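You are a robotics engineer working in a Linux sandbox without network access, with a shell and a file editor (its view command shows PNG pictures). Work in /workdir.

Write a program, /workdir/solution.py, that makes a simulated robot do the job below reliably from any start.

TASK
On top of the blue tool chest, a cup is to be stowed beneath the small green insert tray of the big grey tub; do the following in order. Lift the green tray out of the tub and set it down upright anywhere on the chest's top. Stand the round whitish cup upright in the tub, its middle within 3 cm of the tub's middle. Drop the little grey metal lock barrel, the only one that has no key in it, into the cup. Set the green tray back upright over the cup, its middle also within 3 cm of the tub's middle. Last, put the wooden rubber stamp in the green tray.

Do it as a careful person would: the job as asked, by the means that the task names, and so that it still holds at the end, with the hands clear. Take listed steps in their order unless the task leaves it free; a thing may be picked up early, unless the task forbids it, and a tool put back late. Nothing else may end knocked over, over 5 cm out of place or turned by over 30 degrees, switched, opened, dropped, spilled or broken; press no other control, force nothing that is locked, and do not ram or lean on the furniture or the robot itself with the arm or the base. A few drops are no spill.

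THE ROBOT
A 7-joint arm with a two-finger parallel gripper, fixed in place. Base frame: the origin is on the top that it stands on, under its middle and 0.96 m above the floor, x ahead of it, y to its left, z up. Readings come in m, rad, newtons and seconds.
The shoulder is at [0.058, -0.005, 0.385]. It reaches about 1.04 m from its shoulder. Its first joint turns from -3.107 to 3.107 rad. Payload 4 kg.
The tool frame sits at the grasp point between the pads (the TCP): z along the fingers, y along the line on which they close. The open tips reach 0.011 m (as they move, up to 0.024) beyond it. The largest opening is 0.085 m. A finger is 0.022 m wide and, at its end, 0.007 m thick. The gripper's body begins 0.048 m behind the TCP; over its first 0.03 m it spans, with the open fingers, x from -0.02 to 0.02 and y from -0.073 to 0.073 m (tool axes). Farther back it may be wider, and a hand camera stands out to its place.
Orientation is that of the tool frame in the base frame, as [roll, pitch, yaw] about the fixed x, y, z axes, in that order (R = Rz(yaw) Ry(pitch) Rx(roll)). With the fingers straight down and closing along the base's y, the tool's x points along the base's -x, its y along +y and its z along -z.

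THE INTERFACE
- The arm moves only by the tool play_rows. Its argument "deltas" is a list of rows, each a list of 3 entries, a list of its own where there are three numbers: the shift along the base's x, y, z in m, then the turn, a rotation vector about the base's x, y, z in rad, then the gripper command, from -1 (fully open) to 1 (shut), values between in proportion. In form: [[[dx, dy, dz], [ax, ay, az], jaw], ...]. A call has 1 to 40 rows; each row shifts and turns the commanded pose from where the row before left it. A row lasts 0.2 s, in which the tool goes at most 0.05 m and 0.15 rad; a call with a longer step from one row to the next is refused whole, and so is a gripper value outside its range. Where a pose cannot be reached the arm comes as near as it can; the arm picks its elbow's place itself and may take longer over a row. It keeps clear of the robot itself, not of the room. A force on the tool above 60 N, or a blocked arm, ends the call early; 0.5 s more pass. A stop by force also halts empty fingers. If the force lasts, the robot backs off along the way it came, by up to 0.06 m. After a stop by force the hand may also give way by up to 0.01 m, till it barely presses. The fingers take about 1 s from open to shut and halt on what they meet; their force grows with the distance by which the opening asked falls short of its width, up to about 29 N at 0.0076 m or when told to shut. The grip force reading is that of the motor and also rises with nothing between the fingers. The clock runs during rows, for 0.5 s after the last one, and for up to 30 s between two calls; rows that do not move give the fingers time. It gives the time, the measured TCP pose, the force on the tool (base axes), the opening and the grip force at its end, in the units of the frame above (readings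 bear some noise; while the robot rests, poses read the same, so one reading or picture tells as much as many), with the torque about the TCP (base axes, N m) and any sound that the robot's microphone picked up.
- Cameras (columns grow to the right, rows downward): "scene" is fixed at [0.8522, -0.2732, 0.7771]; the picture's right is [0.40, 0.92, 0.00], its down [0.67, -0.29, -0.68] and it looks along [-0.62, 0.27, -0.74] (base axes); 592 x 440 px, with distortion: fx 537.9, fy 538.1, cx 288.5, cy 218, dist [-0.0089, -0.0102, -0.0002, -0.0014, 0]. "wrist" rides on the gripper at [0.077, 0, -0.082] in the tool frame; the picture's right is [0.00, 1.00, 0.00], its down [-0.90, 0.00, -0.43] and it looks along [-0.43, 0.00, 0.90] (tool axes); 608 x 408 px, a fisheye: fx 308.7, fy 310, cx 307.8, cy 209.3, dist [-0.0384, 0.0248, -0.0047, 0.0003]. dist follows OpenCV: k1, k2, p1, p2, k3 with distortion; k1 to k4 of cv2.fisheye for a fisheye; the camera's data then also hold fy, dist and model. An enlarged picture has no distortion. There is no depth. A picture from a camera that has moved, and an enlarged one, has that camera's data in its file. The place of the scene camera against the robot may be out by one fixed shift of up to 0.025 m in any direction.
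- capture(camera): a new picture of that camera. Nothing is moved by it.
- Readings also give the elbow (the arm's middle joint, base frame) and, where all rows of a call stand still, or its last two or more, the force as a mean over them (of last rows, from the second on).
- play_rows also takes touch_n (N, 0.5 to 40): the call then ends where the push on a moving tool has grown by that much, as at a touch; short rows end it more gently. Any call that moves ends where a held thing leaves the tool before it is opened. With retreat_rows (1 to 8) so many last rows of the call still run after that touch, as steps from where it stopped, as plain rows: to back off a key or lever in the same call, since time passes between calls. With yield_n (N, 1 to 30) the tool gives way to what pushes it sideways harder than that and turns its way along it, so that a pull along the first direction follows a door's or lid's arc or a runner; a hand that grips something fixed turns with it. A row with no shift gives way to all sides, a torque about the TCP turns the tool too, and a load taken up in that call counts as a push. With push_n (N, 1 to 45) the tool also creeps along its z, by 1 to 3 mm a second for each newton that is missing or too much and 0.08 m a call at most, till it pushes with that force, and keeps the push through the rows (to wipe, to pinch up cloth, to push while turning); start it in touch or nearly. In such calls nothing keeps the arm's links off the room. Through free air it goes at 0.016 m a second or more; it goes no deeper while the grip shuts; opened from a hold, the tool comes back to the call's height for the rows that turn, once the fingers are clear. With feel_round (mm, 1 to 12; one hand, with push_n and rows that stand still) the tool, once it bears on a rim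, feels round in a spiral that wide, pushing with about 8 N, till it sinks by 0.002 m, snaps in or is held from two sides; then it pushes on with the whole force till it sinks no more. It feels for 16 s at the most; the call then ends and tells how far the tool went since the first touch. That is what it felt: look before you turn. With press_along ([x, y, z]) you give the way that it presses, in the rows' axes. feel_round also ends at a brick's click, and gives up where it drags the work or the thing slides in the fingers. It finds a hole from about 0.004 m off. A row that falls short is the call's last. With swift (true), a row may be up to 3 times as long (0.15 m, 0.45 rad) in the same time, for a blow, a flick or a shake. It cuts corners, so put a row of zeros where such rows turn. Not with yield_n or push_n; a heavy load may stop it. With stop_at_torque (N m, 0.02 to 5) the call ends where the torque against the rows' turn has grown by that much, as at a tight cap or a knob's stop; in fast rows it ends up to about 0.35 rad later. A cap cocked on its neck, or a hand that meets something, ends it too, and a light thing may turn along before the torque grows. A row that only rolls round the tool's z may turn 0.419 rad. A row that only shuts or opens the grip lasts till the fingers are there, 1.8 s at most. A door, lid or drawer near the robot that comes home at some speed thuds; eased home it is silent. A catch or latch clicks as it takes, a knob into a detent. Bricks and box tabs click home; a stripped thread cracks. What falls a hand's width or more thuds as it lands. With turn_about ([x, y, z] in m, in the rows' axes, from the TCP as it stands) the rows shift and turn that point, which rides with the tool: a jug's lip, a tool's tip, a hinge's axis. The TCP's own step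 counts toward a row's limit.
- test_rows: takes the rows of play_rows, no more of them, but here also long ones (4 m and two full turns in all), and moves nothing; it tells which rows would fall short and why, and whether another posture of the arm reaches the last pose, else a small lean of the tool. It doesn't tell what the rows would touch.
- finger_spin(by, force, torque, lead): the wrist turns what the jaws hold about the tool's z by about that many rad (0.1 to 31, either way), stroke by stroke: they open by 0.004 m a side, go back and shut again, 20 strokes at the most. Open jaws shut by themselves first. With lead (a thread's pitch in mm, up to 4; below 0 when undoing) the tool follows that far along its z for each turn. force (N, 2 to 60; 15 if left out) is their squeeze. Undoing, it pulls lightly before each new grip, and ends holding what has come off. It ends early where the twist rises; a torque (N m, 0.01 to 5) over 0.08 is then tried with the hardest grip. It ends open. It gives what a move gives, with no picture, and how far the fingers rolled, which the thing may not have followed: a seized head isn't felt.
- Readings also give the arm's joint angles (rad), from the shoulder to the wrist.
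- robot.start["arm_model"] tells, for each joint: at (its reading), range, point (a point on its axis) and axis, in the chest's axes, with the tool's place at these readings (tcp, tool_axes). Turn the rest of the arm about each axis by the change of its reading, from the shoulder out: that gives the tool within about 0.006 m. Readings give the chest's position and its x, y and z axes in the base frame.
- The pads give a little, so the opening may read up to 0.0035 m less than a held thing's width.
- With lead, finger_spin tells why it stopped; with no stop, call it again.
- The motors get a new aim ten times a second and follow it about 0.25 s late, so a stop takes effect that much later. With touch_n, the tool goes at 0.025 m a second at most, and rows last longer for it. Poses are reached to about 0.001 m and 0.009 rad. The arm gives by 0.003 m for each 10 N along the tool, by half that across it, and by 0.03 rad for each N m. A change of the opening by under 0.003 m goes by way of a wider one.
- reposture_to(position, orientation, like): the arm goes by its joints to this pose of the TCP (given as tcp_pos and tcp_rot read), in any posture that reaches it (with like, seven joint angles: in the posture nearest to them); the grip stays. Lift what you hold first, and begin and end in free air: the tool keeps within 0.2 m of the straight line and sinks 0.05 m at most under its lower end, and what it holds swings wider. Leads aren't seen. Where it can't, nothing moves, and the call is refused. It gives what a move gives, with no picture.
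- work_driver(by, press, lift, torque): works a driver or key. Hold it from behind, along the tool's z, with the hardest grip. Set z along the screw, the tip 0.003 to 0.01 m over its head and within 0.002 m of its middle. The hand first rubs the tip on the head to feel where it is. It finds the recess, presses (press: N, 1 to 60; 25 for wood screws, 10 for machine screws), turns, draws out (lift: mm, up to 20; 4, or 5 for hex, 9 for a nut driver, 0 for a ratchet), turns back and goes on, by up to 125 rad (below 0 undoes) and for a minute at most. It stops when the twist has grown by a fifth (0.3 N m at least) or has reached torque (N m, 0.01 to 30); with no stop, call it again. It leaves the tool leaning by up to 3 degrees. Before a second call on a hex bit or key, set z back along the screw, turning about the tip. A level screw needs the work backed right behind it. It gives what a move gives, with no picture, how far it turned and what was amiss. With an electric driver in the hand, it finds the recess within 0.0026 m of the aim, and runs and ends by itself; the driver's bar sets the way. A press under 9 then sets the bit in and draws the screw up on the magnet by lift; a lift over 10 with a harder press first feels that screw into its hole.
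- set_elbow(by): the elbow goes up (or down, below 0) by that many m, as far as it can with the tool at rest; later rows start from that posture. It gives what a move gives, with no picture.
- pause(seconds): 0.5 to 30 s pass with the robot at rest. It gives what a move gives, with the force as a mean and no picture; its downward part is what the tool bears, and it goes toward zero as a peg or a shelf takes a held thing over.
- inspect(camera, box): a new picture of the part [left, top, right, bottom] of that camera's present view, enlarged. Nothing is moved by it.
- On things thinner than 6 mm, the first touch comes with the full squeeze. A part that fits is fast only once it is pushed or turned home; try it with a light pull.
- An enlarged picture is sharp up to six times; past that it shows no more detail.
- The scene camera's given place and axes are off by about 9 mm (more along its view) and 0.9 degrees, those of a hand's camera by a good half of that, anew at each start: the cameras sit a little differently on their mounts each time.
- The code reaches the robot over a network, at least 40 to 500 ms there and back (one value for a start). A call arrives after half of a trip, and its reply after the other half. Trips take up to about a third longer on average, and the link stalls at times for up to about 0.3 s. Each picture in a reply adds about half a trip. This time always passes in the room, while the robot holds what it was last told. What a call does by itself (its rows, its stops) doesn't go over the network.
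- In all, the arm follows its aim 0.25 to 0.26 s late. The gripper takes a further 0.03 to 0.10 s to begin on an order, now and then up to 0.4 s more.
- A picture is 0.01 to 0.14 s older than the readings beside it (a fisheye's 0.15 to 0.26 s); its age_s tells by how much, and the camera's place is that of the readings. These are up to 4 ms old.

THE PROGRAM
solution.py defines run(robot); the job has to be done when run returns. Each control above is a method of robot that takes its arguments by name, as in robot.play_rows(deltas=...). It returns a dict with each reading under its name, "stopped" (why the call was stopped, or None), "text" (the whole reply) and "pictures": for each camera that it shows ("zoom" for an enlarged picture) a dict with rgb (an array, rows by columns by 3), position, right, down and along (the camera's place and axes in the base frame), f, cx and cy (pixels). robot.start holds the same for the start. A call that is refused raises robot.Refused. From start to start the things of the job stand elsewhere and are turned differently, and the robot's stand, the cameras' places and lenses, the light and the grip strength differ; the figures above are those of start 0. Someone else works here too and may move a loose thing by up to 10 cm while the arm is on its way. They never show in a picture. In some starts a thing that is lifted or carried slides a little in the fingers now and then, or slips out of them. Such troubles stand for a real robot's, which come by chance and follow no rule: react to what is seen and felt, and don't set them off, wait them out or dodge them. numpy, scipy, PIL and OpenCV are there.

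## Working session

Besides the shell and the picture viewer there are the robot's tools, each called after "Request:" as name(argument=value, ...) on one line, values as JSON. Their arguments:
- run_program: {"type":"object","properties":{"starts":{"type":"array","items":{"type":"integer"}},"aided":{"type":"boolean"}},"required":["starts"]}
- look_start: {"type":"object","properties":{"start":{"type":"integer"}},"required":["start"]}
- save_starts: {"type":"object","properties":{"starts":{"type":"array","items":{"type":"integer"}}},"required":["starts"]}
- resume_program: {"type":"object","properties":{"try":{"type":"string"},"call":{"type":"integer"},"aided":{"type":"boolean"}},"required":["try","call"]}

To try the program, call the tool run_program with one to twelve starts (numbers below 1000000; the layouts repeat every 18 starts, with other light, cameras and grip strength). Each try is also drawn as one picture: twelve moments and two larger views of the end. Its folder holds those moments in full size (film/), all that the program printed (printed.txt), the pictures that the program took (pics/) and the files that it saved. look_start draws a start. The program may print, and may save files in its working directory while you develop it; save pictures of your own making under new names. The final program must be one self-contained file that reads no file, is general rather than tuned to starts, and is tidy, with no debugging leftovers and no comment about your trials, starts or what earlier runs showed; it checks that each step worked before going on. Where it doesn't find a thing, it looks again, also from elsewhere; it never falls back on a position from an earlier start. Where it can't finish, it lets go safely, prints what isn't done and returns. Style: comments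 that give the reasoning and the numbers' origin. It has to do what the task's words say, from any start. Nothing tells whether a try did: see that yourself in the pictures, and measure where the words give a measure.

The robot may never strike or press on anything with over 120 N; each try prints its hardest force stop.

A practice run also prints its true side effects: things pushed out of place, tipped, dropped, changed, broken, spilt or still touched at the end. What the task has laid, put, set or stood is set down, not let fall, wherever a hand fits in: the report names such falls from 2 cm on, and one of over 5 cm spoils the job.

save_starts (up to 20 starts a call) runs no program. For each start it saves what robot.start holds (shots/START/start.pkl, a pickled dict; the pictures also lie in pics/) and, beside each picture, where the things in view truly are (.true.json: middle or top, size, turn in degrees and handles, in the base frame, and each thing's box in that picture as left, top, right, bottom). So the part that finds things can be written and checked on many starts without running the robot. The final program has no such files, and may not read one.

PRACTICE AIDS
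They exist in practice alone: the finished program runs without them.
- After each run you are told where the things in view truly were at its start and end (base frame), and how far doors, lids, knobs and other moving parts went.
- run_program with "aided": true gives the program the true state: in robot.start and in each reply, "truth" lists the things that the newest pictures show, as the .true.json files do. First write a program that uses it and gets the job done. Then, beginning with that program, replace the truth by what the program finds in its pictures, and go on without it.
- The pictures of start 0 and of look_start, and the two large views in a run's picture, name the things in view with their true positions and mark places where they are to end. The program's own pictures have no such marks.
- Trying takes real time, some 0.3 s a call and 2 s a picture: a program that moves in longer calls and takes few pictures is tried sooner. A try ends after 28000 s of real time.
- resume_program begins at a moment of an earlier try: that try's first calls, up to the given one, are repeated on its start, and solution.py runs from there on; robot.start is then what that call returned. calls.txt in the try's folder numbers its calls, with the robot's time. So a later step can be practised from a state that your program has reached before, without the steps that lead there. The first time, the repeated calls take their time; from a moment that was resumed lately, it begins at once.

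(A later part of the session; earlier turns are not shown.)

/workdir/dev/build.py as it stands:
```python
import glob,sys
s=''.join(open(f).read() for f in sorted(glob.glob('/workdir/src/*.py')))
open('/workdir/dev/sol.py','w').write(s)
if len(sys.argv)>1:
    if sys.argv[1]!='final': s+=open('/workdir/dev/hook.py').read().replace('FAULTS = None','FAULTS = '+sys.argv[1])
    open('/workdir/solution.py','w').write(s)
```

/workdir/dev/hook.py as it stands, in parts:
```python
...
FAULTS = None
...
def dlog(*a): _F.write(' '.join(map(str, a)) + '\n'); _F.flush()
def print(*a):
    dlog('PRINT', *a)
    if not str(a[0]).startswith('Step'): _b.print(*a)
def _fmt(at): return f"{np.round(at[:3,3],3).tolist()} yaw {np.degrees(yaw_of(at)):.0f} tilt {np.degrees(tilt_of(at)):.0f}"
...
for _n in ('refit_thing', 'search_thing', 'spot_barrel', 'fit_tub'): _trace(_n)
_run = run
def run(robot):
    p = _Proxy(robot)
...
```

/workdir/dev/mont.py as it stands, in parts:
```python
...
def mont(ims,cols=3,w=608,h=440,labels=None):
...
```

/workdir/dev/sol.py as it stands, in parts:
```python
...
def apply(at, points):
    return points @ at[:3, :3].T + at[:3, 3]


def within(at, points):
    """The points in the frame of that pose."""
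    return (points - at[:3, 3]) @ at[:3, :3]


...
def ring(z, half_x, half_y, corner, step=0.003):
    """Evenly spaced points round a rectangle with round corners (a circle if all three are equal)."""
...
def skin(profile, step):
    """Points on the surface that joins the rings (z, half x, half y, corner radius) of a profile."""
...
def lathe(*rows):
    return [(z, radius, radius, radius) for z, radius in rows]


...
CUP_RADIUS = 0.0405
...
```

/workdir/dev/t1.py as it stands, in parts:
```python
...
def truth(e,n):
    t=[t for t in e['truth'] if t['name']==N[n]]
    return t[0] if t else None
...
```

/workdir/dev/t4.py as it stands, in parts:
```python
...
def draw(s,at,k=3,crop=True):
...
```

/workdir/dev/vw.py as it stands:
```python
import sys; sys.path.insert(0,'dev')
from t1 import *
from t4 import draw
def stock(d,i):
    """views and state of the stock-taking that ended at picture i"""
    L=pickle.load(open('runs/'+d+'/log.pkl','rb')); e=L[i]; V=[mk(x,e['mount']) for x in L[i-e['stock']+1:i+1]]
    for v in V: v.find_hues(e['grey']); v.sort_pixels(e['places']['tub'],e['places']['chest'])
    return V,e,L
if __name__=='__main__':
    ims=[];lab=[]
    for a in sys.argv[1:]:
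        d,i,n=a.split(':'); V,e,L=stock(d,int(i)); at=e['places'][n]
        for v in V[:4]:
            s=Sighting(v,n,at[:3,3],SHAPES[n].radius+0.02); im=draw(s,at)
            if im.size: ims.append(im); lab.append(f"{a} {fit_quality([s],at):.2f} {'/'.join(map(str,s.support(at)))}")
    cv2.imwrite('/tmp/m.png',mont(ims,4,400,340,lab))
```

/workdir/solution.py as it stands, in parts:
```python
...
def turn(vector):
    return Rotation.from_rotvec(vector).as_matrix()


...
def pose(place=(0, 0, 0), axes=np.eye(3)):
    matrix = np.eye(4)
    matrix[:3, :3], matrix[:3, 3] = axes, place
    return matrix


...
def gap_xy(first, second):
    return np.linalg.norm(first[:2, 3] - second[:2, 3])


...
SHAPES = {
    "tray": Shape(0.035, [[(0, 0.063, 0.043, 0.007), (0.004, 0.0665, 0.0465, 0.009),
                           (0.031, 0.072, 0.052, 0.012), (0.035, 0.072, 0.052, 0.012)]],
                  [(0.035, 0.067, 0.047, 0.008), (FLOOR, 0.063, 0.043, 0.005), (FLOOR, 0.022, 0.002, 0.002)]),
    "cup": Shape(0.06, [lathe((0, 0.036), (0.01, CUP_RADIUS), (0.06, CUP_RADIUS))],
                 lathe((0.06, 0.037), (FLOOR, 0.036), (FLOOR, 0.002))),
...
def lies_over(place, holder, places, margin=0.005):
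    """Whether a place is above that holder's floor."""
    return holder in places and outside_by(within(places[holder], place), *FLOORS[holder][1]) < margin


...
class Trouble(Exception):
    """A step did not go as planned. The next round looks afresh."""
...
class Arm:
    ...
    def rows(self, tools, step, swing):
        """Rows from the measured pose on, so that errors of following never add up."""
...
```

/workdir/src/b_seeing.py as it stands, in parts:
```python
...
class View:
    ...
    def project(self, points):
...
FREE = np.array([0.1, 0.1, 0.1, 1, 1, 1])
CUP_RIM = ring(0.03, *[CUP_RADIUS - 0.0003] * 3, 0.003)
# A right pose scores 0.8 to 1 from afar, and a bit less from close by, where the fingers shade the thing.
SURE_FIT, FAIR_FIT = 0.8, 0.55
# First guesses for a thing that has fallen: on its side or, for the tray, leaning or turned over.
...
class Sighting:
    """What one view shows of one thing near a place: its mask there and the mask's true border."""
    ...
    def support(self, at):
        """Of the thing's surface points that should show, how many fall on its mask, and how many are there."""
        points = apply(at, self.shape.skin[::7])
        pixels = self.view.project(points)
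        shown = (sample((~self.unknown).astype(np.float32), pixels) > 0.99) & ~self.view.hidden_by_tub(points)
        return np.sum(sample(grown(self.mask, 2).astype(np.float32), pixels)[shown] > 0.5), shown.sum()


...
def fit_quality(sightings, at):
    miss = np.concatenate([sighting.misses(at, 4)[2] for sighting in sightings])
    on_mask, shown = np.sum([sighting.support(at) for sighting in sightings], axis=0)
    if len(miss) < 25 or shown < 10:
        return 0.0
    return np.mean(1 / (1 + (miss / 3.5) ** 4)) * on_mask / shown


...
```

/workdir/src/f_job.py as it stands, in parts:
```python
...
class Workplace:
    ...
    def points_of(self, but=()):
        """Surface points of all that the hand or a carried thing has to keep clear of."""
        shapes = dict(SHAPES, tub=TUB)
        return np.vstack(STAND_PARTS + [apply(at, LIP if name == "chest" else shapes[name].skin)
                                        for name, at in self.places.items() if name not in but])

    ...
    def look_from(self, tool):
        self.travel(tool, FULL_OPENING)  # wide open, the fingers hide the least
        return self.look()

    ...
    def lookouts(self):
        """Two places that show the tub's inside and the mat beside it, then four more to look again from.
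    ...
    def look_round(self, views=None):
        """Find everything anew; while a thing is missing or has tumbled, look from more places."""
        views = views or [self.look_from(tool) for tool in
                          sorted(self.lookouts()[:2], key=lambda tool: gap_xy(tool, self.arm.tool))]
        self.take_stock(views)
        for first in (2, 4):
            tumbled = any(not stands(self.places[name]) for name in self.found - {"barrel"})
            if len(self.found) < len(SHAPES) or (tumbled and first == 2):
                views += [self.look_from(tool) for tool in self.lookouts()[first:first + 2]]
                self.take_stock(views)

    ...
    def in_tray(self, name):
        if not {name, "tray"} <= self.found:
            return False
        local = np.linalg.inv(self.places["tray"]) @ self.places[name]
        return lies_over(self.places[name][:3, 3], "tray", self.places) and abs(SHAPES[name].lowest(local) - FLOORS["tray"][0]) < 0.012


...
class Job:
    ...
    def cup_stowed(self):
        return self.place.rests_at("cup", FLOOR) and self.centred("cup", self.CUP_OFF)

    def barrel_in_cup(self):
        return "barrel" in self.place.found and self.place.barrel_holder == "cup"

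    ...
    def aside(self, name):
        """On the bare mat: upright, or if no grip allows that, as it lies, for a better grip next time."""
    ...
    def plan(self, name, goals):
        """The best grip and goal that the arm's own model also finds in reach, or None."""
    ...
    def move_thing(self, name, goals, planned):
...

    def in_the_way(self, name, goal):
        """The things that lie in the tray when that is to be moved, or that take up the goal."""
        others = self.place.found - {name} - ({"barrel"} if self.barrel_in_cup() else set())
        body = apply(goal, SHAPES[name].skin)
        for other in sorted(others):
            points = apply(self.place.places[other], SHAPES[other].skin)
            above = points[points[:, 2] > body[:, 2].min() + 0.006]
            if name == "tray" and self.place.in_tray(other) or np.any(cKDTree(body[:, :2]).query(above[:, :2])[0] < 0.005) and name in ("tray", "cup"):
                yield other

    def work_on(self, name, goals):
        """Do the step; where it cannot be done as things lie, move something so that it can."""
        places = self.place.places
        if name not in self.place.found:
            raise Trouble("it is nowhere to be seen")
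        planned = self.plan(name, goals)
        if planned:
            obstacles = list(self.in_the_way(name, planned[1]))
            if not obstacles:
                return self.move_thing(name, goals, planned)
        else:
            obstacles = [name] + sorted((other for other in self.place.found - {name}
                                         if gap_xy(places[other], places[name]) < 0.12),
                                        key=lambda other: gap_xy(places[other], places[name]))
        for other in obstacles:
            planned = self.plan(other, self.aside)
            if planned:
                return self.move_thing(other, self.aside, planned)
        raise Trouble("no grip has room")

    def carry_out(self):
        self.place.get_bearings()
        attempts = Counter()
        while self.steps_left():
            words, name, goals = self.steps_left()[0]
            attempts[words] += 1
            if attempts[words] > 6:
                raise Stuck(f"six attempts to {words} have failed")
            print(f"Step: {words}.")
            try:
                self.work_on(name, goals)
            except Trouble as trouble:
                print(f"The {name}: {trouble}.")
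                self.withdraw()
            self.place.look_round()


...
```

View /tmp/m.png

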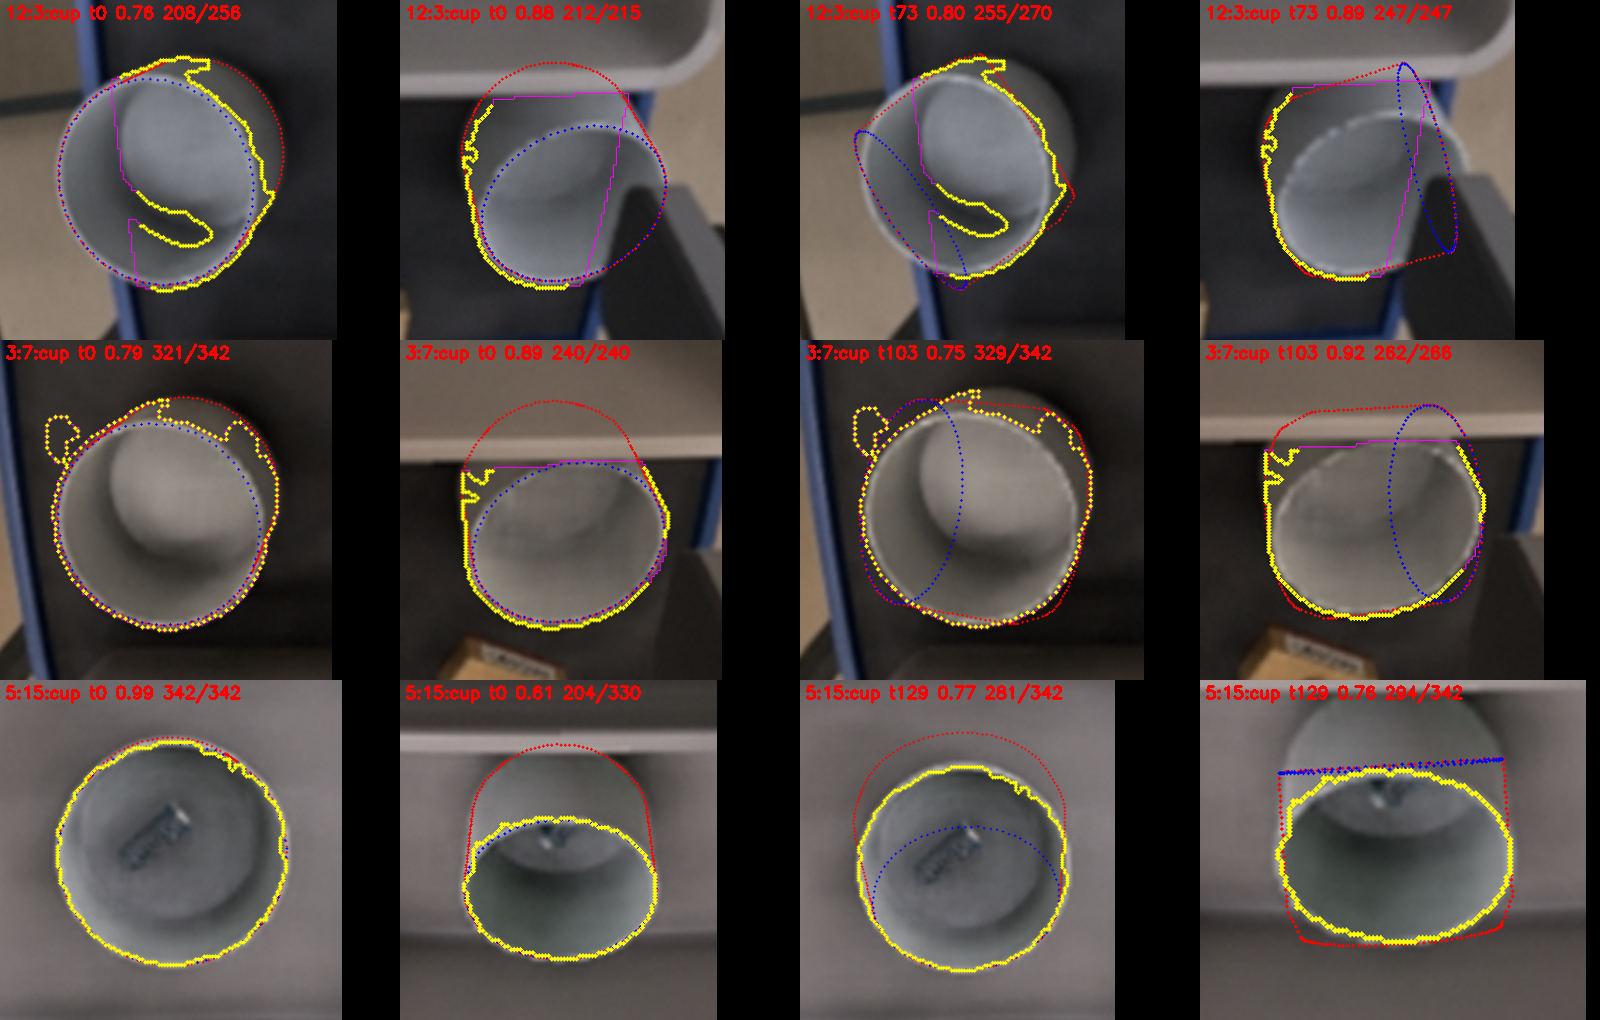

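```bash
cd /workdir && python3 - <<'EOF'
p='src/b_seeing.py'; s=open(p).read()
s=s.replace('''CUP_RIM = ring(0.03, *[CUP_RADIUS - 0.0003] * 3, 0.003)
''','''CUP_RIM = ring(0.03, *[CUP_RADIUS - 0.0003] * 3, 0.003)
CUP_MOUTH = skin(lathe((0.03, 0.037), (0.03, 0.003)), 0.005)
''')
s=s.replace('''        points = apply(at, self.shape.skin[::7])
        pixels = self.view.project(points)
        shown''','''        eye = within(at, self.view.place)
        # Seen into from above, the cup shows by its mouth; its outer wall is in shade or takes the tub's hue.
        by_mouth = self.name == "cup" and eye[2] > 0.6 * np.linalg.norm(eye)
        points = apply(at, CUP_MOUTH if by_mouth else self.shape.skin[::7])
        pixels = self.view.project(points)
        shown''')
open(p,'w').write(s)
EOF
python3 dev/build.py; export OMP_NUM_THREADS=1; (python3 dev/reg.py cup 010 0 > /tmp/a.txt & python3 dev/reg.py cup 010 1 > /tmp/b.txt; wait); sed 's/([^)]*)//g' /tmp/a.txt /tmp/b.txt
python3 - <<'EOF'
import glob,pickle,numpy as np
for d in sorted(glob.glob('/workdir/runs/00[56]_*')):
    L=pickle.load(open(d+'/log.pkl','rb')); P={}; out=[]
    for i,e in enumerate(L):
        for t in e['truth']:
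            if t['name'] in('parts tray','spare pot','torn-seal barrel','rubber stamp','key tote'):
                n=t['name'].split()[-1]; c=np.array(t.get('centre',t.get('top')))
                if n in P and np.linalg.norm((c-P[n])[:2])>0.01 and abs(c[2]-P[n][2])<0.003 and 'hand' not in e['tag']: out.append(f"{n}@{e['tag']}:{np.round((c-P[n])[:2],3).tolist()}")
                P[n]=c
    print(d[14:],' '.join(out))
EOF
```

```text
010_start10 0.97/0.83 0.95/0.84 0.98/0.73 0.98/0.76
010_start12 0.89/0.84 0.88/0.85 0.98/0.74 0.98/0.74
010_start2 0.95/0.86 0.95/0.86 0.95/0.86 0.99/0.78 0.98/0.77
010_start4 0.94/0.88 0.94/0.90 0.99/0.65 0.99/0.66
010_start6 0.96/0.86 0.95/0.84 0.99/0.65 0.99/0.66
010_start8 0.95/0.86 0.93/0.86 0.99/0.64 0.99/0.73
010_start11 0.96/0.88 0.97/0.90 0.98/0.73 0.99/0.74
010_start13 0.96/0.85 0.93/0.82 0.99/0.63 0.99/0.67
010_start3 0.92/0.88 0.87/0.83 0.99/0.65 0.98/0.62
010_start5 0.96/0.91 0.96/0.89 0.98/0.65 0.99/0.77
010_start7 0.92/0.88 0.92/0.89 0.99/0.65 0.99/0.67
010_start9 0.96/0.86 0.96/0.88 0.98/0.68 0.98/0.66
005_start0 tray@carried tray:[-0.063, -0.183] pot@carried cup:[-0.085, 0.167] barrel@carried barrel:[0.128, 0.28] tray@carried tray:[0.066, 0.184] stamp@carried stamp:[-0.131, 0.255]
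005_start1 tray@carried tray:[-0.065, -0.185] pot@near cup:[-0.028, 0.012] barrel@carried barrel:[0.127, 0.282]
005_start3 pot@carried cup:[-0.085, 0.171] barrel@carried barrel:[0.131, 0.279] tray@carried tray:[0.065, 0.184] stamp@carried stamp:[-0.073, 0.29]
005_start5 tray@carried tray:[-0.065, -0.185] pot@carried cup:[-0.125, 0.178] barrel@carried barrel:[0.13, 0.281] tray@carried tray:[0.066, 0.186] stamp@carried stamp:[-0.126, 0.258]
006_start1 tray@carried tray:[-0.066, -0.185] barrel@carried barrel:[0.224, 0.12] tray@carried tray:[0.161, 0.019] stamp@carried stamp:[0.026, 0.099]
006_start10 tray@carried tray:[-0.065, -0.185] pot@carried cup:[-0.095, 0.17] barrel@carried barrel:[0.129, 0.28] tray@near tray:[-0.079, -0.003] tray@carried tray:[0.144, 0.19] stamp@carried stamp:[-0.106, 0.273]
006_start11 tray@carried tray:[-0.065, -0.185] pot@near cup:[-0.006, -0.03] pot@carried cup:[-0.107, 0.197] barrel@carried barrel:[0.13, 0.281] tray@carried tray:[0.067, 0.186] stamp@carried stamp:[-0.082, 0.282]
006_start12 tray@carried tray:[-0.065, -0.185] pot@carried cup:[-0.125, 0.185] barrel@carried barrel:[0.13, 0.28] tray@carried tray:[0.069, 0.184] stamp@carried stamp:[-0.031, 0.287]
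006_start13 tray@carried tray:[-0.065, -0.184] pot@carried cup:[-0.106, 0.167] barrel@carried barrel:[0.127, 0.281] tray@carried tray:[0.068, 0.186] stamp@carried stamp:[-0.025, 0.301]
006_start14 tray@carried tray:[-0.065, -0.186] pot@carried cup:[-0.085, 0.169] barrel@carried barrel:[0.127, 0.281] tray@carried tray:[0.065, 0.185] stamp@carried stamp:[-0.126, 0.264]
006_start2 pot@carried cup:[-0.085, 0.169] barrel@carried barrel:[0.13, 0.282] tray@carried tray:[0.068, 0.186] stamp@carried stamp:[-0.126, 0.267]
006_start4 tray@carried tray:[-0.066, -0.186] pot@carried cup:[-0.086, 0.17] barrel@carried barrel:[0.131, 0.28] tray@carried tray:[0.072, 0.183] stamp@carried stamp:[-0.075, 0.276]
006_start6 tray@carried tray:[-0.064, -0.184] pot@near cup:[0.03, 0.003] pot@carried cup:[-0.115, 0.167] barrel@carried barrel:[0.13, 0.282] tray@carried tray:[0.069, 0.187] stamp@carried stamp:[-0.069, 0.286]
006_start7 tray@near tray:[0.046, -0.027] tray@carried tray:[-0.112, -0.157] pot@carried cup:[-0.086, 0.17] barrel@carried barrel:[0.13, 0.283] tray@carried tray:[0.066, 0.188] stamp@carried stamp:[-0.119, 0.262]
006_start8 pot@carried cup:[-0.084, 0.17] barrel@carried barrel:[0.128, 0.281] stamp@carried stamp:[-0.134, 0.272]
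006_start9 tray@carried tray:[-0.065, -0.184] pot@carried cup:[-0.086, 0.169] barrel@carried barrel:[0.132, 0.282] tray@carried tray:[0.069, 0.185] stamp@carried stamp:[-0.082, 0.258]
```

```bash
cd /workdir && python3 - <<'EOF'
import glob,re
for d in sorted(glob.glob('/workdir/runs/0[01][09]_*')):
    T=open(d+'/log.txt').read().split('\n'); cur=[]; out=[]
    for l in T:
        m=re.match(r'\s+spot_barrel (\w+) q (.*)',l)
        if m: cur.append(m[1]+m[2])
        if l.startswith('CHECK'): cur=[]
        if l.startswith('STOCK'):
            if l.endswith('cup') and cur: out.append(cur)
            cur=[]
    print(d[14:],out)
EOF
grep -n -i "left the\|slip\|thud" runs/005_start1/*.txt runs/006_start1/*.txt | cut -c1-330 | head; ls runs/005_start1 runs/006_start1; sed -n 25,50p runs/010_start5/log.txt | cut -c1-200
```

```text
009_start0 [['cup0.76']]
009_start1 [['cup0.70']]
010_start10 [['cup0.67']]
010_start11 [['chest0.10', 'cup0.90']]
010_start12 [['cup0.74']]
010_start13 [['cup0.63', 'cup0.18']]
010_start2 [['cup0.56']]
010_start3 [['cup0.83']]
010_start4 [['cup0.63']]
010_start5 [['cup0.59']]
010_start6 [['cup0.69', 'cup0.28']]
010_start7 [['cup0.56']]
010_start8 [['cup0.63']]
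010_start9 [['cup0.65', 'cup0.18']]
runs/005_start1/printed.txt:51:STOP stopped in row 10: the held thing left the tool; the commanded pose is now the measured one {'time': 167.4, 'tcp_pos': [0.4264, -0.0562, 0.2003], 'tcp_rot': [3.138, -0.004, -0.827], 'contact_force': [0.6, -0.4, 0.1], 'wrist_torque': [0.01, 0.03, -0.04], 'width': 0.0, 'gripper_force': 24.4, "jo
runs/006_start1/log.txt:19:STOP stopped in row 8: the held thing left the tool; the commanded pose is now the measured one {'time': 62.2, 'tcp_pos': [0.5201, -0.1099, 0.1832], 'tcp_rot': [3.142, 0.0, -1.571], 'contact_force': [0.3, 0.1, 1.2], 'wrist_torque': [-0.04, 0.02, 0.03], 'width': 0.0, 'gripper_force': 24.7, "joints allow
runs/005_start1:
calls.txt
film
film.png
log.pkl
pics
printed.txt
solution.py

runs/006_start1:
calls.txt
film
film.png
log.pkl
log.txt
pics
printed.txt
solution.py
STOCK 4 views 2.3s found ['barrel', 'cup', 'stamp', 'tray'] chest
      tub [0.395, 0.061, 0.05] yaw 0 tilt 0  ERR [0, 1, 0] true tilt 0
      tray [0.395, 0.061, 0.022] yaw 0 tilt 0  ERR [0, 1, 0] true tilt 0
      cup [0.52, -0.116, 0.03] yaw -7 tilt 0  ERR [0, 2, 0] true tilt 0
      stamp [0.522, -0.197, 0.039] yaw 7 tilt 0  ERR [0, 1, 0] true tilt 0
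      barrel [0.267, -0.22, 0.007] yaw 178 tilt 90  ERR [0, 1, 1] true tilt 88
MOUNT [-0.0048 -0.0003 -0.0033  0.0048  0.0037  0.007 ] chest [0.233, -0.038, 0.0] yaw 0 tilt 0
PRINT Step: set the tray down on the chest.
PLAN tray aside 2.5s grip [0.461, 0.061, 0.035] yaw 90 tilt 180 open 0.03 cost 0.44 goal [0.33, -0.13, 0.018] yaw 0 tilt 0 tool [0.398, -0.13, 0.031] yaw 90 tilt 173
  [10] t37.4 rows 9 tcp [0.4615, 0.0611, 0.1506] [-3.141, -0.005, 1.571] w 0.0295 F [-0.2, -0.3, 0.9]  
  [11] picture 4
    refit_thing tray q 1.00
CHECK tray moved 0.6 [0.395, 0.061, 0.022] yaw 0 tilt 0  ERR [0, 1, 0] true tilt 0
  [12] t42.6 rows 22 T tcp [0.4615, 0.0606, 0.0743] [3.136, 0.0, 1.571] w 0.0295 F [-0.3, -1.2, 0.0]  
  [13] picture 5
    refit_thing tray q 1.00
CHECK tray moved 1.3 [0.395, 0.06, 0.022] yaw -0 tilt 0  ERR [0, 0, 0] true tilt 0
  [14] t45.9 rows 12 T tcp [0.4616, 0.0616, 0.0351] [3.141, 0.007, 1.571] w 0.0295 F [-0.8, 0.8, -0.1]  
  [15] t48.3 rows 7 tcp [0.4615, 0.0618, 0.0361] [-3.126, 0.005, 1.573] w 0.005 F [-0.9, 0.5, 3.2]  
  [16] t52.5 rows 18 tcp [0.3984, -0.1296, 0.133] [-3.037, -0.004, 1.574] w 0.0028 F [0.9, 0.6, -0.5]  
  [17] t58.7 rows 31 T tcp [0.3985, -0.1298, 0.0306] [-3.021, 0.0, 1.572] w 0.0028 F [-0.8, 0.4, 0.3] stopped in row 28: the force on the tool changed by as much as was asked; the commanded pose now l
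  [18] t61.1 rows 7 tcp [0.3985, -0.1299, 0.0306] [-3.021, 0.0, 1.572] w 0.03 F [1.0, 0.3, -0.6]  
  [19] t63.0 rows 6 tcp [0.4124, -0.1303, 0.1489] [-3.021, 0.002, 1.572] w 0.03 F [0.2, 1.2, -1.5]  
  [20] t70.2 rows 30 tcp [0.3943, -0.1376, 0.2792] [3.14, 0.004, -1.573] w 0.0851 F [0.1, -0.6, 0.4]  
  [21] picture 6
  [22] t76.4 rows 27 tcp [0.3948, 0.0328, 0.2792] [3.142, -0.002, 1.574] w 0.0851 F [0.2, -0.5, 0.9]  
```

```bash
cd /workdir && python3 - <<'EOF'
p='src/f_job.py'; s=open(p).read()
a=s.index('    def in_the_way(self, name, goal):'); b=s.index('    def work_on(self')
s=s[:a]+'''    def in_the_way(self, name, goals, goal):
        """The things that must go first: those in a tray that is to be moved, and strays in the tub."""
        places = self.place.places
        for other in sorted(self.place.found - {name} - ({"barrel"} if self.barrel_in_cup() else set())):
            stray = other != "cup" and lies_over(places[other][:3, 3], "tub", places)
            if (name == "tray" and self.place.in_tray(other)) or (stray and goals in (self.into_tub, self.onto_cup)):
                yield other

'''+s[b:]
s=s.replace("obstacles = list(self.in_the_way(name, planned[1]))","obstacles = list(self.in_the_way(name, goals))").replace("def in_the_way(self, name, goals, goal)","def in_the_way(self, name, goals)")
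a=s.index('    def work_on(self'); b=s.index('    def carry_out(self')
s=s[:a]+'''    def work_on(self, name, goals):
        """Do the step; where it cannot be done as things lie, move something so that it can."""
        places = self.place.places
        if name not in self.place.found:
            raise Trouble("it is nowhere to be seen")
        obstacles = list(self.in_the_way(name, goals))
        if not obstacles:
            planned = self.plan(name, goals)
            if planned:
                return self.move_thing(name, goals, planned)
            obstacles = [name]
        # Within 12 cm, another thing can be what keeps the hand out.
        blocked = places[obstacles[0]]
        neighbours = [other for other in self.place.found - set(obstacles) if gap_xy(places[other], blocked) < 0.12]
        for other in obstacles + sorted(neighbours, key=lambda other: gap_xy(places[other], blocked)):
            planned = self.plan(other, self.aside)
            if planned:
                print(f"First the {other} is set aside.")
                return self.move_thing(other, self.aside, planned)
        raise Trouble("no grip has room")

'''+s[b:]
s=s.replace('''                views += [self.look_from(tool) for tool in self.lookouts()[first:first + 2]]
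''','''                views += [self.look_from(tool) for tool in filter(in_reach, self.lookouts()[first:first + 2])]
''')
open(p,'w').write(s)

p='dev/hook.py'; s=open(p).read()
s=s.replace("_run = run\n",'''def _inject(p):
    rng = np.random.default_rng(int(p.start['pictures']['wrist']['rgb'].sum()) + FAULTS.get('seed', 0))
    st = dict(job=None, name=None, left=list(rng.choice(FAULTS['slip'], FAULTS.get('n', 1))) if FAULTS.get('slip') else [], moves=FAULTS.get('move', 0))
    co = Job.close_on
    def close_on(s, name, grip): co(s, name, grip); st.update(job=s, name=name)
    Job.close_on = close_on
    play = p.play_rows
    def play_rows(**k):
        j = st['job']; rows = k['deltas']
        if j and j.arm.holding and 'touch_n' not in k and len(rows) > 6 and st['name'] in st['left'] and (st['name'] != 'tray' or j.cup_stowed() or rng.random() < 0.5):
            st['left'].remove(st['name']); n = int(rng.integers(3, len(rows) - 2)); x = play(deltas=rows[:n])
            z = [0, 0, 0]; play(deltas=[[z, z, 1 - 2 * min(0.085, x['width'] + 0.025) / 0.085]] * 5); x = play(deltas=[[z, z, 1]] * 6)
            dlog('INJECT slip', st['name'], x['tcp_pos']); x['stopped'] = 'the held thing left the tool' if x['width'] < 0.001 else None
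            return x
        return play(**k)
    p.play_rows = play_rows
    wo = Job.work_on
    def work_on(s, name, goals):
        if st['moves'] and rng.random() < 0.3 and name in s.place.found:
            at = s.place.places[name]; sh = dict(SHAPES)[name]
            for _ in range(200):
                a = rng.uniform(0, 6.28); new = pose(at[:3, 3] + rng.uniform(0.01, 0.1) * np.array([np.cos(a), np.sin(a), 0]), turn(rng.uniform(-.5, .5) * Z) @ at[:3, :3])
                if cKDTree(s.place.points_of(but=[name])[:, :2][s.place.points_of(but=[name])[:, 2] > 0.008]).query(apply(new, sh.skin)[:, :2])[0].min() > 0.004 and lies_over(new[:3, 3], 'chest', s.place.places):
                    st['moves'] -= 1; s.place.places[name] = new; dlog('INJECT belief', name, _fmt(new)); break
        return wo(s, name, goals)
    Job.work_on = work_on
_run = run
''')
open(p,'w').write(s)
EOF
python3 dev/build.py "dict(slip=['tray','cup','cup','barrel','stamp'],n=2,move=1)" && python3 -c "import ast;ast.parse(open('/workdir/solution.py').read())"
```

```text
(no output)
```

Request:
run_program(starts=[15,16,17,18,19,20,21,22], aided=true)

```text
start 15: the program ran to its end; ended at 229 s after 88 calls; force stops 0; side effects: spare pot tipped; picture: runs/011_start15/film.png
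truly, at the start (base frame, m): parts tray middle [0.395, 0.01, 0.022], turned 180.0 degrees; tool chest top top [0.23, -0.09, 0.0], turned 180.0 degrees; spare pot middle [0.493, -0.173, 0.03], turned 126.0 degrees; key tote top [0.395, 0.01, 0.004], turned -90.0 degrees; torn-seal barrel middle [0.267, -0.271, 0.006], turned 177.0 degrees; rubber stamp middle [0.527, -0.277, 0.039], turned 109.0 degrees
truly, at the end (base frame, m): parts tray middle [0.372, -0.201, 0.018], turned 90.0 degrees; tool chest top top [0.23, -0.09, 0.0], turned 180.0 degrees; spare pot middle [0.292, 0.038, 0.044], turned -79.0 degrees; key tote top [0.395, 0.01, 0.004], turned -90.0 degrees; torn-seal barrel middle [0.267, -0.271, 0.006], turned 177.0 degrees; rubber stamp middle [0.527, -0.277, 0.039], turned 109.0 degrees; key tote middle [0.395, 0.01, 0.05], turned -90.0 degrees
truly, parts that move: top tool chest drawer slides from 0 (shut) to 375 (open) mm: 0 at the start, 0 to 0 on the way, 0 at the end; second tool chest drawer slides from 0 (shut) to 375 (open) mm: 0 at the start, 0 to 0 on the way, 0 at the end; grease pump slides from 0 (shut) to 22 (open) mm: -0 at the start, -0 to -0 on the way, -0 at the end
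The cup: it slipped from the fingers.
The cup: no grip has room.
The cup: no grip has room.
The cup: no grip has room.
The cup: no grip has room.
The cup: no grip has room.
Stopped: six attempts to stand the cup in the tub have failed. Not done: stand the cup in the tub; drop the barrel into the cup; set the tray over the cup; put the stamp in the tray.

start 16: the program ran to its end; ended at 368 s after 135 calls; force stops 0; side effects: spare pot tipped; picture: runs/011_start16/film.png
truly, at the start (base frame, m): parts tray middle [0.395, 0.06, 0.022], turned 180.0 degrees; tool chest top top [0.23, -0.04, 0.0], turned 180.0 degrees; spare pot middle [0.489, -0.117, 0.03], turned 72.0 degrees; key tote top [0.395, 0.06, 0.004], turned -90.0 degrees; torn-seal barrel middle [0.267, -0.221, 0.006], turned 177.0 degrees; rubber stamp middle [0.523, -0.23, 0.039], turned 89.0 degrees; key tote middle [0.395, 0.06, 0.05], turned -90.0 degrees
truly, at the end (base frame, m): parts tray middle [0.298, -0.129, 0.018], turned -180.0 degrees; tool chest top top [0.23, -0.04, 0.0], turned 180.0 degrees; spare pot middle [0.453, -0.184, 0.041], turned 177.0 degrees; key tote top [0.395, 0.06, 0.004], turned -90.0 degrees; torn-seal barrel middle [0.267, -0.221, 0.006], turned 177.0 degrees; rubber stamp middle [0.488, -0.105, 0.039], turned 175.0 degrees; key tote middle [0.395, 0.06, 0.05], turned -90.0 degrees
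truly, parts that move: top tool chest drawer slides from 0 (shut) to 375 (open) mm: 0 at the start, 0 to 0 on the way, 0 at the end; grease pump slides from 0 (shut) to 22 (open) mm: -0 at the start, -0 to -0 on the way, -0 at the end
The cup: it slipped from the fingers.
The cup: it slipped from the fingers.
First the stamp is set aside.
First the stamp is set aside.
First the stamp is set aside.
First the stamp is set aside.
Stopped: six attempts to stand the cup in the tub have failed. Not done: stand the cup in the tub; drop the barrel into the cup; set the tray over the cup; put the stamp in the tray.

start 17: the program ran to its end; ended at 255 s after 101 calls; force stops 0; side effects: spare pot tipped; picture: runs/011_start17/film.png
truly, at the start (base frame, m): parts tray middle [0.395, 0.06, 0.022], turned 180.0 degrees; tool chest top top [0.23, -0.04, 0.0], turned 180.0 degrees; spare pot middle [0.521, -0.116, 0.03], turned -1.0 degrees; key tote top [0.395, 0.06, 0.004], turned -90.0 degrees; torn-seal barrel middle [0.267, -0.221, 0.006], turned 177.0 degrees; rubber stamp middle [0.456, -0.231, 0.039], turned -31.0 degrees
truly, at the end (base frame, m): parts tray middle [0.311, -0.129, 0.018], turned 0.0 degrees; tool chest top top [0.23, -0.04, 0.0], turned 180.0 degrees; spare pot middle [0.484, 0.101, 0.045], turned -1.0 degrees; key tote top [0.395, 0.059, 0.004], turned -90.0 degrees; torn-seal barrel middle [0.267, -0.221, 0.006], turned 177.0 degrees; rubber stamp middle [0.456, -0.231, 0.039], turned -31.0 degrees; key tote middle [0.395, 0.059, 0.05], turned -90.0 degrees
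truly, parts that move: top tool chest drawer slides from 0 (shut) to 375 (open) mm: 0 at the start, 0 to 0 on the way, 0 at the end; second tool chest drawer slides from 0 (shut) to 375 (open) mm: 0 at the start, 0 to 0 on the way, 0 at the end; third tool chest drawer slides from 0 (shut) to 375 (open) mm: 0 at the start, 0 to 0 on the way, 0 at the end; grease pump slides from 0 (shut) to 22 (open) mm: -0 at the start, -0 to -0 on the way, -0 at the end; fourth tool chest drawer slides from 0 (shut) to 375 (open) mm: 0 at the start, 0 to 0 on the way, 0 at the end
The tray: it is no longer where it was seen.
The cup: it slipped from the fingers.
The cup: no grip has room.
The cup: no grip has room.
The cup: no grip has room.
The cup: no grip has room.
The cup: no grip has room.
Stopped: six attempts to stand the cup in the tub have failed. Not done: stand the cup in the tub; drop the barrel into the cup; set the tray over the cup; put the stamp in the tray.

start 18: the program ran to its end; ended at 314 s after 116 calls; force stops 0; side effects: spare pot tipped; picture: runs/011_start18/film.png
truly, at the start (base frame, m): parts tray middle [0.395, 0.06, 0.022], turned 180.0 degrees; tool chest top top [0.23, -0.04, 0.0], turned 180.0 degrees; spare pot middle [0.48, -0.11, 0.03], turned 180.0 degrees; key tote top [0.395, 0.06, 0.004], turned -90.0 degrees; torn-seal barrel middle [0.267, -0.221, 0.006], turned 177.0 degrees; rubber stamp middle [0.527, -0.197, 0.039], turned -163.0 degrees; key tote middle [0.395, 0.06, 0.05], turned -90.0 degrees
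truly, at the end (base frame, m): parts tray middle [0.29, -0.13, 0.018], turned 0.0 degrees; tool chest top top [0.23, -0.04, 0.0], turned 180.0 degrees; spare pot middle [0.492, 0.012, 0.049], turned -74.0 degrees; key tote top [0.395, 0.06, 0.004], turned -90.0 degrees; torn-seal barrel middle [0.267, -0.221, 0.006], turned 177.0 degrees; rubber stamp middle [0.527, -0.197, 0.039], turned -163.0 degrees; key tote middle [0.395, 0.06, 0.05], turned -90.0 degrees; top tool chest drawer middle [0.23, 0.059, -0.088], slid to 0.0 (shut 0.0, open 0.375)
truly, parts that move: top tool chest drawer slides from 0 (shut) to 375 (open) mm: 0 at the start, 0 to 0 on the way, 0 at the end; second tool chest drawer slides from 0 (shut) to 375 (open) mm: 0 at the start, 0 to 0 on the way, 0 at the end; third tool chest drawer slides from 0 (shut) to 375 (open) mm: 0 at the start, 0 to 0 on the way, 0 at the end; grease pump slides from 0 (shut) to 22 (open) mm: -0 at the start, -0 to -0 on the way, -0 at the end; fourth tool chest drawer slides from 0 (shut) to 375 (open) mm: 0 at the start, 0 to 0 on the way, 0 at the end
The tray: it is no longer where it was seen.
The cup: it slipped from the fingers.
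The cup: it is nowhere to be seen.
The cup: no grip has room.
The cup: it is nowhere to be seen.
The cup: it is nowhere to be seen.
The cup: no grip has room.
Stopped: six attempts to stand the cup in the tub have failed. Not done: stand the cup in the tub; drop the barrel into the cup; set the tray over the cup; put the stamp in the tray.

start 19: the program ran to its end; ended at 360 s after 124 calls; force stops 0; side effects: none; picture: runs/011_start19/film.png
truly, at the start (base frame, m): parts tray middle [0.395, 0.06, 0.022], turned 180.0 degrees; tool chest top top [0.23, -0.04, 0.0], turned 180.0 degrees; spare pot middle [0.48, -0.11, 0.03], turned 180.0 degrees; key tote top [0.395, 0.06, 0.004], turned -90.0 degrees; torn-seal barrel middle [0.267, -0.221, 0.006], turned 177.0 degrees; rubber stamp middle [0.465, -0.201, 0.039], turned 73.0 degrees; key tote middle [0.395, 0.06, 0.05], turned -90.0 degrees
truly, at the end (base frame, m): parts tray middle [0.396, 0.064, 0.082], turned 180.0 degrees; tool chest top top [0.23, -0.04, 0.0], turned 180.0 degrees; spare pot middle [0.395, 0.061, 0.034], turned -157.0 degrees; rubber stamp middle [0.395, 0.064, 0.083], turned 90.0 degrees; key tote middle [0.395, 0.06, 0.05], turned -90.0 degrees
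truly, parts that move: top tool chest drawer slides from 0 (shut) to 375 (open) mm: 0 at the start, 0 to 0 on the way, 0 at the end; grease pump slides from 0 (shut) to 22 (open) mm: -0 at the start, -0 to -0 on the way, -0 at the end
The cup: it slipped from the fingers.
The stamp: it slipped from the fingers.
Done: the cup with the barrel is under the tray, and the stamp is in the tray.

start 20: the program ran to its end; ended at 249 s after 101 calls; force stops 0; side effects: spare pot tipped; picture: runs/011_start20/film.png
truly, at the start (base frame, m): parts tray middle [0.395, 0.06, 0.022], turned 180.0 degrees; tool chest top top [0.23, -0.04, 0.0], turned 180.0 degrees; spare pot middle [0.48, -0.11, 0.03], turned 180.0 degrees; key tote top [0.395, 0.06, 0.004], turned -90.0 degrees; torn-seal barrel middle [0.267, -0.221, 0.006], turned 177.0 degrees; rubber stamp middle [0.522, -0.207, 0.039], turned -106.0 degrees; key tote middle [0.395, 0.06, 0.05], turned -90.0 degrees
truly, at the end (base frame, m): parts tray middle [0.288, -0.129, 0.018], turned 0.0 degrees; tool chest top top [0.23, -0.04, 0.0], turned 180.0 degrees; spare pot middle [0.481, 0.056, 0.045], turned 144.0 degrees; key tote top [0.395, 0.06, 0.004], turned -90.0 degrees; torn-seal barrel middle [0.267, -0.221, 0.006], turned 177.0 degrees; rubber stamp middle [0.522, -0.207, 0.039], turned -106.0 degrees; key tote middle [0.395, 0.06, 0.05], turned -90.0 degrees
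truly, parts that move: top tool chest drawer slides from 0 (shut) to 375 (open) mm: 0 at the start, 0 to 0 on the way, 0 at the end; grease pump slides from 0 (shut) to 22 (open) mm: -0 at the start, -0 to -0 on the way, -0 at the end
The tray: it is no longer where it was seen.
The cup: it slipped from the fingers.
The cup: no grip has room.
The cup: no grip has room.
The cup: no grip has room.
The cup: no grip has room.
The cup: no grip has room.
Stopped: six attempts to stand the cup in the tub have failed. Not done: stand the cup in the tub; drop the barrel into the cup; set the tray over the cup; put the stamp in the tray.

start 21: the program ran to its end; ended at 323 s after 116 calls; force stops 0; side effects: none; picture: runs/011_start21/film.png
truly, at the start (base frame, m): parts tray middle [0.395, 0.01, 0.022], turned 180.0 degrees; tool chest top top [0.23, -0.09, 0.0], turned 180.0 degrees; spare pot middle [0.48, -0.16, 0.03], turned 180.0 degrees; key tote top [0.395, 0.01, 0.004], turned -90.0 degrees; torn-seal barrel middle [0.267, -0.271, 0.006], turned 177.0 degrees; rubber stamp middle [0.469, -0.283, 0.039], turned 153.0 degrees; key tote middle [0.395, 0.01, 0.05], turned -90.0 degrees
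truly, at the end (base frame, m): parts tray middle [0.392, 0.008, 0.082], turned -180.0 degrees; tool chest top top [0.23, -0.09, 0.0], turned 180.0 degrees; spare pot middle [0.394, 0.007, 0.034], turned 82.0 degrees; rubber stamp middle [0.391, 0.002, 0.107], turned -179.0 degrees; key tote middle [0.395, 0.01, 0.05], turned -90.0 degrees; top tool chest drawer middle [0.23, 0.009, -0.088], slid to 0.0 (shut 0.0, open 0.375)
truly, parts that move: top tool chest drawer slides from 0 (shut) to 375 (open) mm: 0 at the start, 0 to 0 on the way, 0 at the end; second tool chest drawer slides from 0 (shut) to 375 (open) mm: 0 at the start, 0 to 0 on the way, 0 at the end; third tool chest drawer slides from 0 (shut) to 375 (open) mm: 0 at the start, 0 to 0 on the way, 0 at the end; grease pump slides from 0 (shut) to 22 (open) mm: -0 at the start, -0 to -0 on the way, -0 at the end
The cup: it slipped from the fingers.
The cup: it slipped from the fingers.
Done: the cup with the barrel is under the tray, and the stamp is in the tray.

start 22: the program ran to its end; ended at 361 s after 124 calls; force stops 0; side effects: tray done was dropped, not set down; parts tray was let fall 6 cm into its place; picture: runs/011_start22/film.png
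truly, at the start (base frame, m): parts tray middle [0.395, 0.06, 0.022], turned 180.0 degrees; tool chest top top [0.23, -0.04, 0.0], turned 180.0 degrees; spare pot middle [0.48, -0.11, 0.03], turned 180.0 degrees; key tote top [0.395, 0.06, 0.004], turned -90.0 degrees; torn-seal barrel middle [0.267, -0.221, 0.006], turned 177.0 degrees; rubber stamp middle [0.471, -0.216, 0.039], turned -161.0 degrees
truly, at the end (base frame, m): parts tray middle [0.398, 0.062, 0.082], turned 0.0 degrees; tool chest top top [0.23, -0.04, 0.0], turned 180.0 degrees; spare pot middle [0.398, 0.059, 0.034], turned -151.0 degrees; rubber stamp middle [0.397, 0.057, 0.107], turned -119.0 degrees; key tote middle [0.395, 0.06, 0.05], turned -90.0 degrees
truly, parts that move: top tool chest drawer slides from 0 (shut) to 375 (open) mm: 0 at the start, 0 to 0 on the way, 0 at the end; grease pump slides from 0 (shut) to 22 (open) mm: -0 at the start, -0 to -0 on the way, -0 at the end
The tray: it is no longer where it was seen.
The tray: it slipped from the fingers.
The stamp: it slipped from the fingers.
Done: the cup with the barrel is under the tray, and the stamp is in the tray.
```

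```bash
cd /workdir && for s in 15 16 17 18 20; do echo "== $s"; grep -n -A22 "INJECT slip cup" runs/011_start$s/log.txt | grep -E "INJECT|cup|STOCK" | cut -c1-170 | tail -9; done; python3 - <<'EOF'
import sys; sys.path.insert(0,'dev')
from vw import *
ims=[];lab=[]
for s in (15,16,17,18,20):
    L=pickle.load(open(f'runs/011_start{s}/log.pkl','rb')); i=[i for i,e in enumerate(L) if e.get('stock')==4][-1]
    V,e,_=stock(f'011_start{s}',i); t=[truth(x,'cup') for x in L[i-3:i+1] if truth(x,'cup')][-1]; print(s,i,{k:v for k,v in t.items() if k not in('boxes','box')})
    for v in V:
        im=draw(Sighting(v,'cup',np.array(t['centre']),0.08),e['places']['cup'])
        if im.size: ims.append(im); lab.append(f"{s} {fit_quality([Sighting(v,'cup',np.array(t['centre']),0.08)],e['places']['cup']):.2f}")
cv2.imwrite('/tmp/m.png',mont(ims,4,380,290,lab))
EOF
```

```text
== 15
80:INJECT slip cup [0.3758, -0.0243, 0.1349]
81-PRINT The cup: it slipped from the fingers.
89-    refit_thing cup q 0.10
90-    search_thing cup q 0.67
94-STOCK 2 views 0.7s found ['barrel', 'cup', 'stamp', 'tray'] chest
97-      cup [0.283, 0.04, 0.048] yaw -75 tilt 77  ERR [-9, 2, 4] true tilt 90
== 16
76:INJECT slip cup [0.4764, -0.0916, 0.1896]
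77-PRINT The cup: it slipped from the fingers.
85-    refit_thing cup q 0.95
89-STOCK 2 views 0.3s found ['barrel', 'cup', 'stamp', 'tray'] chest
92-      cup [0.484, -0.125, 0.03] yaw 38 tilt 0  ERR [1, 3, 0] true tilt 0
95-PRINT Step: stand the cup in the tub.
96-PLAN cup into_tub 0.4s grip [0.479, -0.164, 0.054] yaw -7 tilt 180 open 0.03 cost 0.02 goal [0.395, 0.062, 0.034] yaw 105 tilt 0 tool [0.429, 0.042, 0.058] yaw 60 tilt
== 17
108:INJECT slip cup [0.4919, -0.0526, 0.188]
109-PRINT The cup: it slipped from the fingers.
117-    refit_thing cup q 0.05
118-    search_thing cup q 0.68
122-STOCK 2 views 0.6s found ['barrel', 'cup', 'stamp', 'tray'] chest
125-      cup [0.486, 0.105, 0.046] yaw 1 tilt 84  ERR [2, 4, 1] true tilt 90
== 18
107:INJECT slip cup [0.4512, -0.0107, 0.1789]
108-PRINT The cup: it slipped from the fingers.
116-    refit_thing cup q 0.09
117-    search_thing cup q 0.50
121-STOCK 2 views 0.7s found ['barrel', 'stamp', 'tray'] chest
124-      cup [0.479, -0.111, 0.03] yaw -1 tilt 0  ERR [-13, -123, -19] true tilt 45
== 20
112:INJECT slip cup [0.4536, -0.0286, 0.1894]
113-PRINT The cup: it slipped from the fingers.
121-    refit_thing cup q 0.14
122-    search_thing cup q 0.67
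126-STOCK 2 views 0.7s found ['barrel', 'cup', 'stamp', 'tray'] chest
129-      cup [0.483, 0.058, 0.045] yaw 155 tilt 87  ERR [2, 2, 0] true tilt 90
15 33 {'name': 'spare pot', 'centre': [0.292, 0.038, 0.044], 'size': [0.082, 0.08, 0.06], 'yaw': -79.0, 'tilt': 90, 'foot_top_z': [-0.005, 0.093]}
16 42 {'name': 'spare pot', 'centre': [0.453, -0.184, 0.041], 'size': [0.082, 0.08, 0.06], 'yaw': 177.0, 'tilt': 90, 'foot_top_z': [-0.007, 0.09]}
17 37 {'name': 'spare pot', 'centre': [0.484, 0.101, 0.045], 'size': [0.082, 0.08, 0.06], 'yaw': -1.0, 'tilt': 90, 'foot_top_z': [0.004, 0.086]}
18 43 {'name': 'spare pot', 'centre': [0.492, 0.012, 0.049], 'size': [0.082, 0.08, 0.06], 'yaw': -74.0, 'tilt': 45, 'foot_top_z': [-0.006, 0.104]}
20 38 {'name': 'spare pot', 'centre': [0.481, 0.056, 0.045], 'size': [0.082, 0.08, 0.06], 'yaw': 144.0, 'tilt': 90, 'foot_top_z': [-0.008, 0.098]}
```

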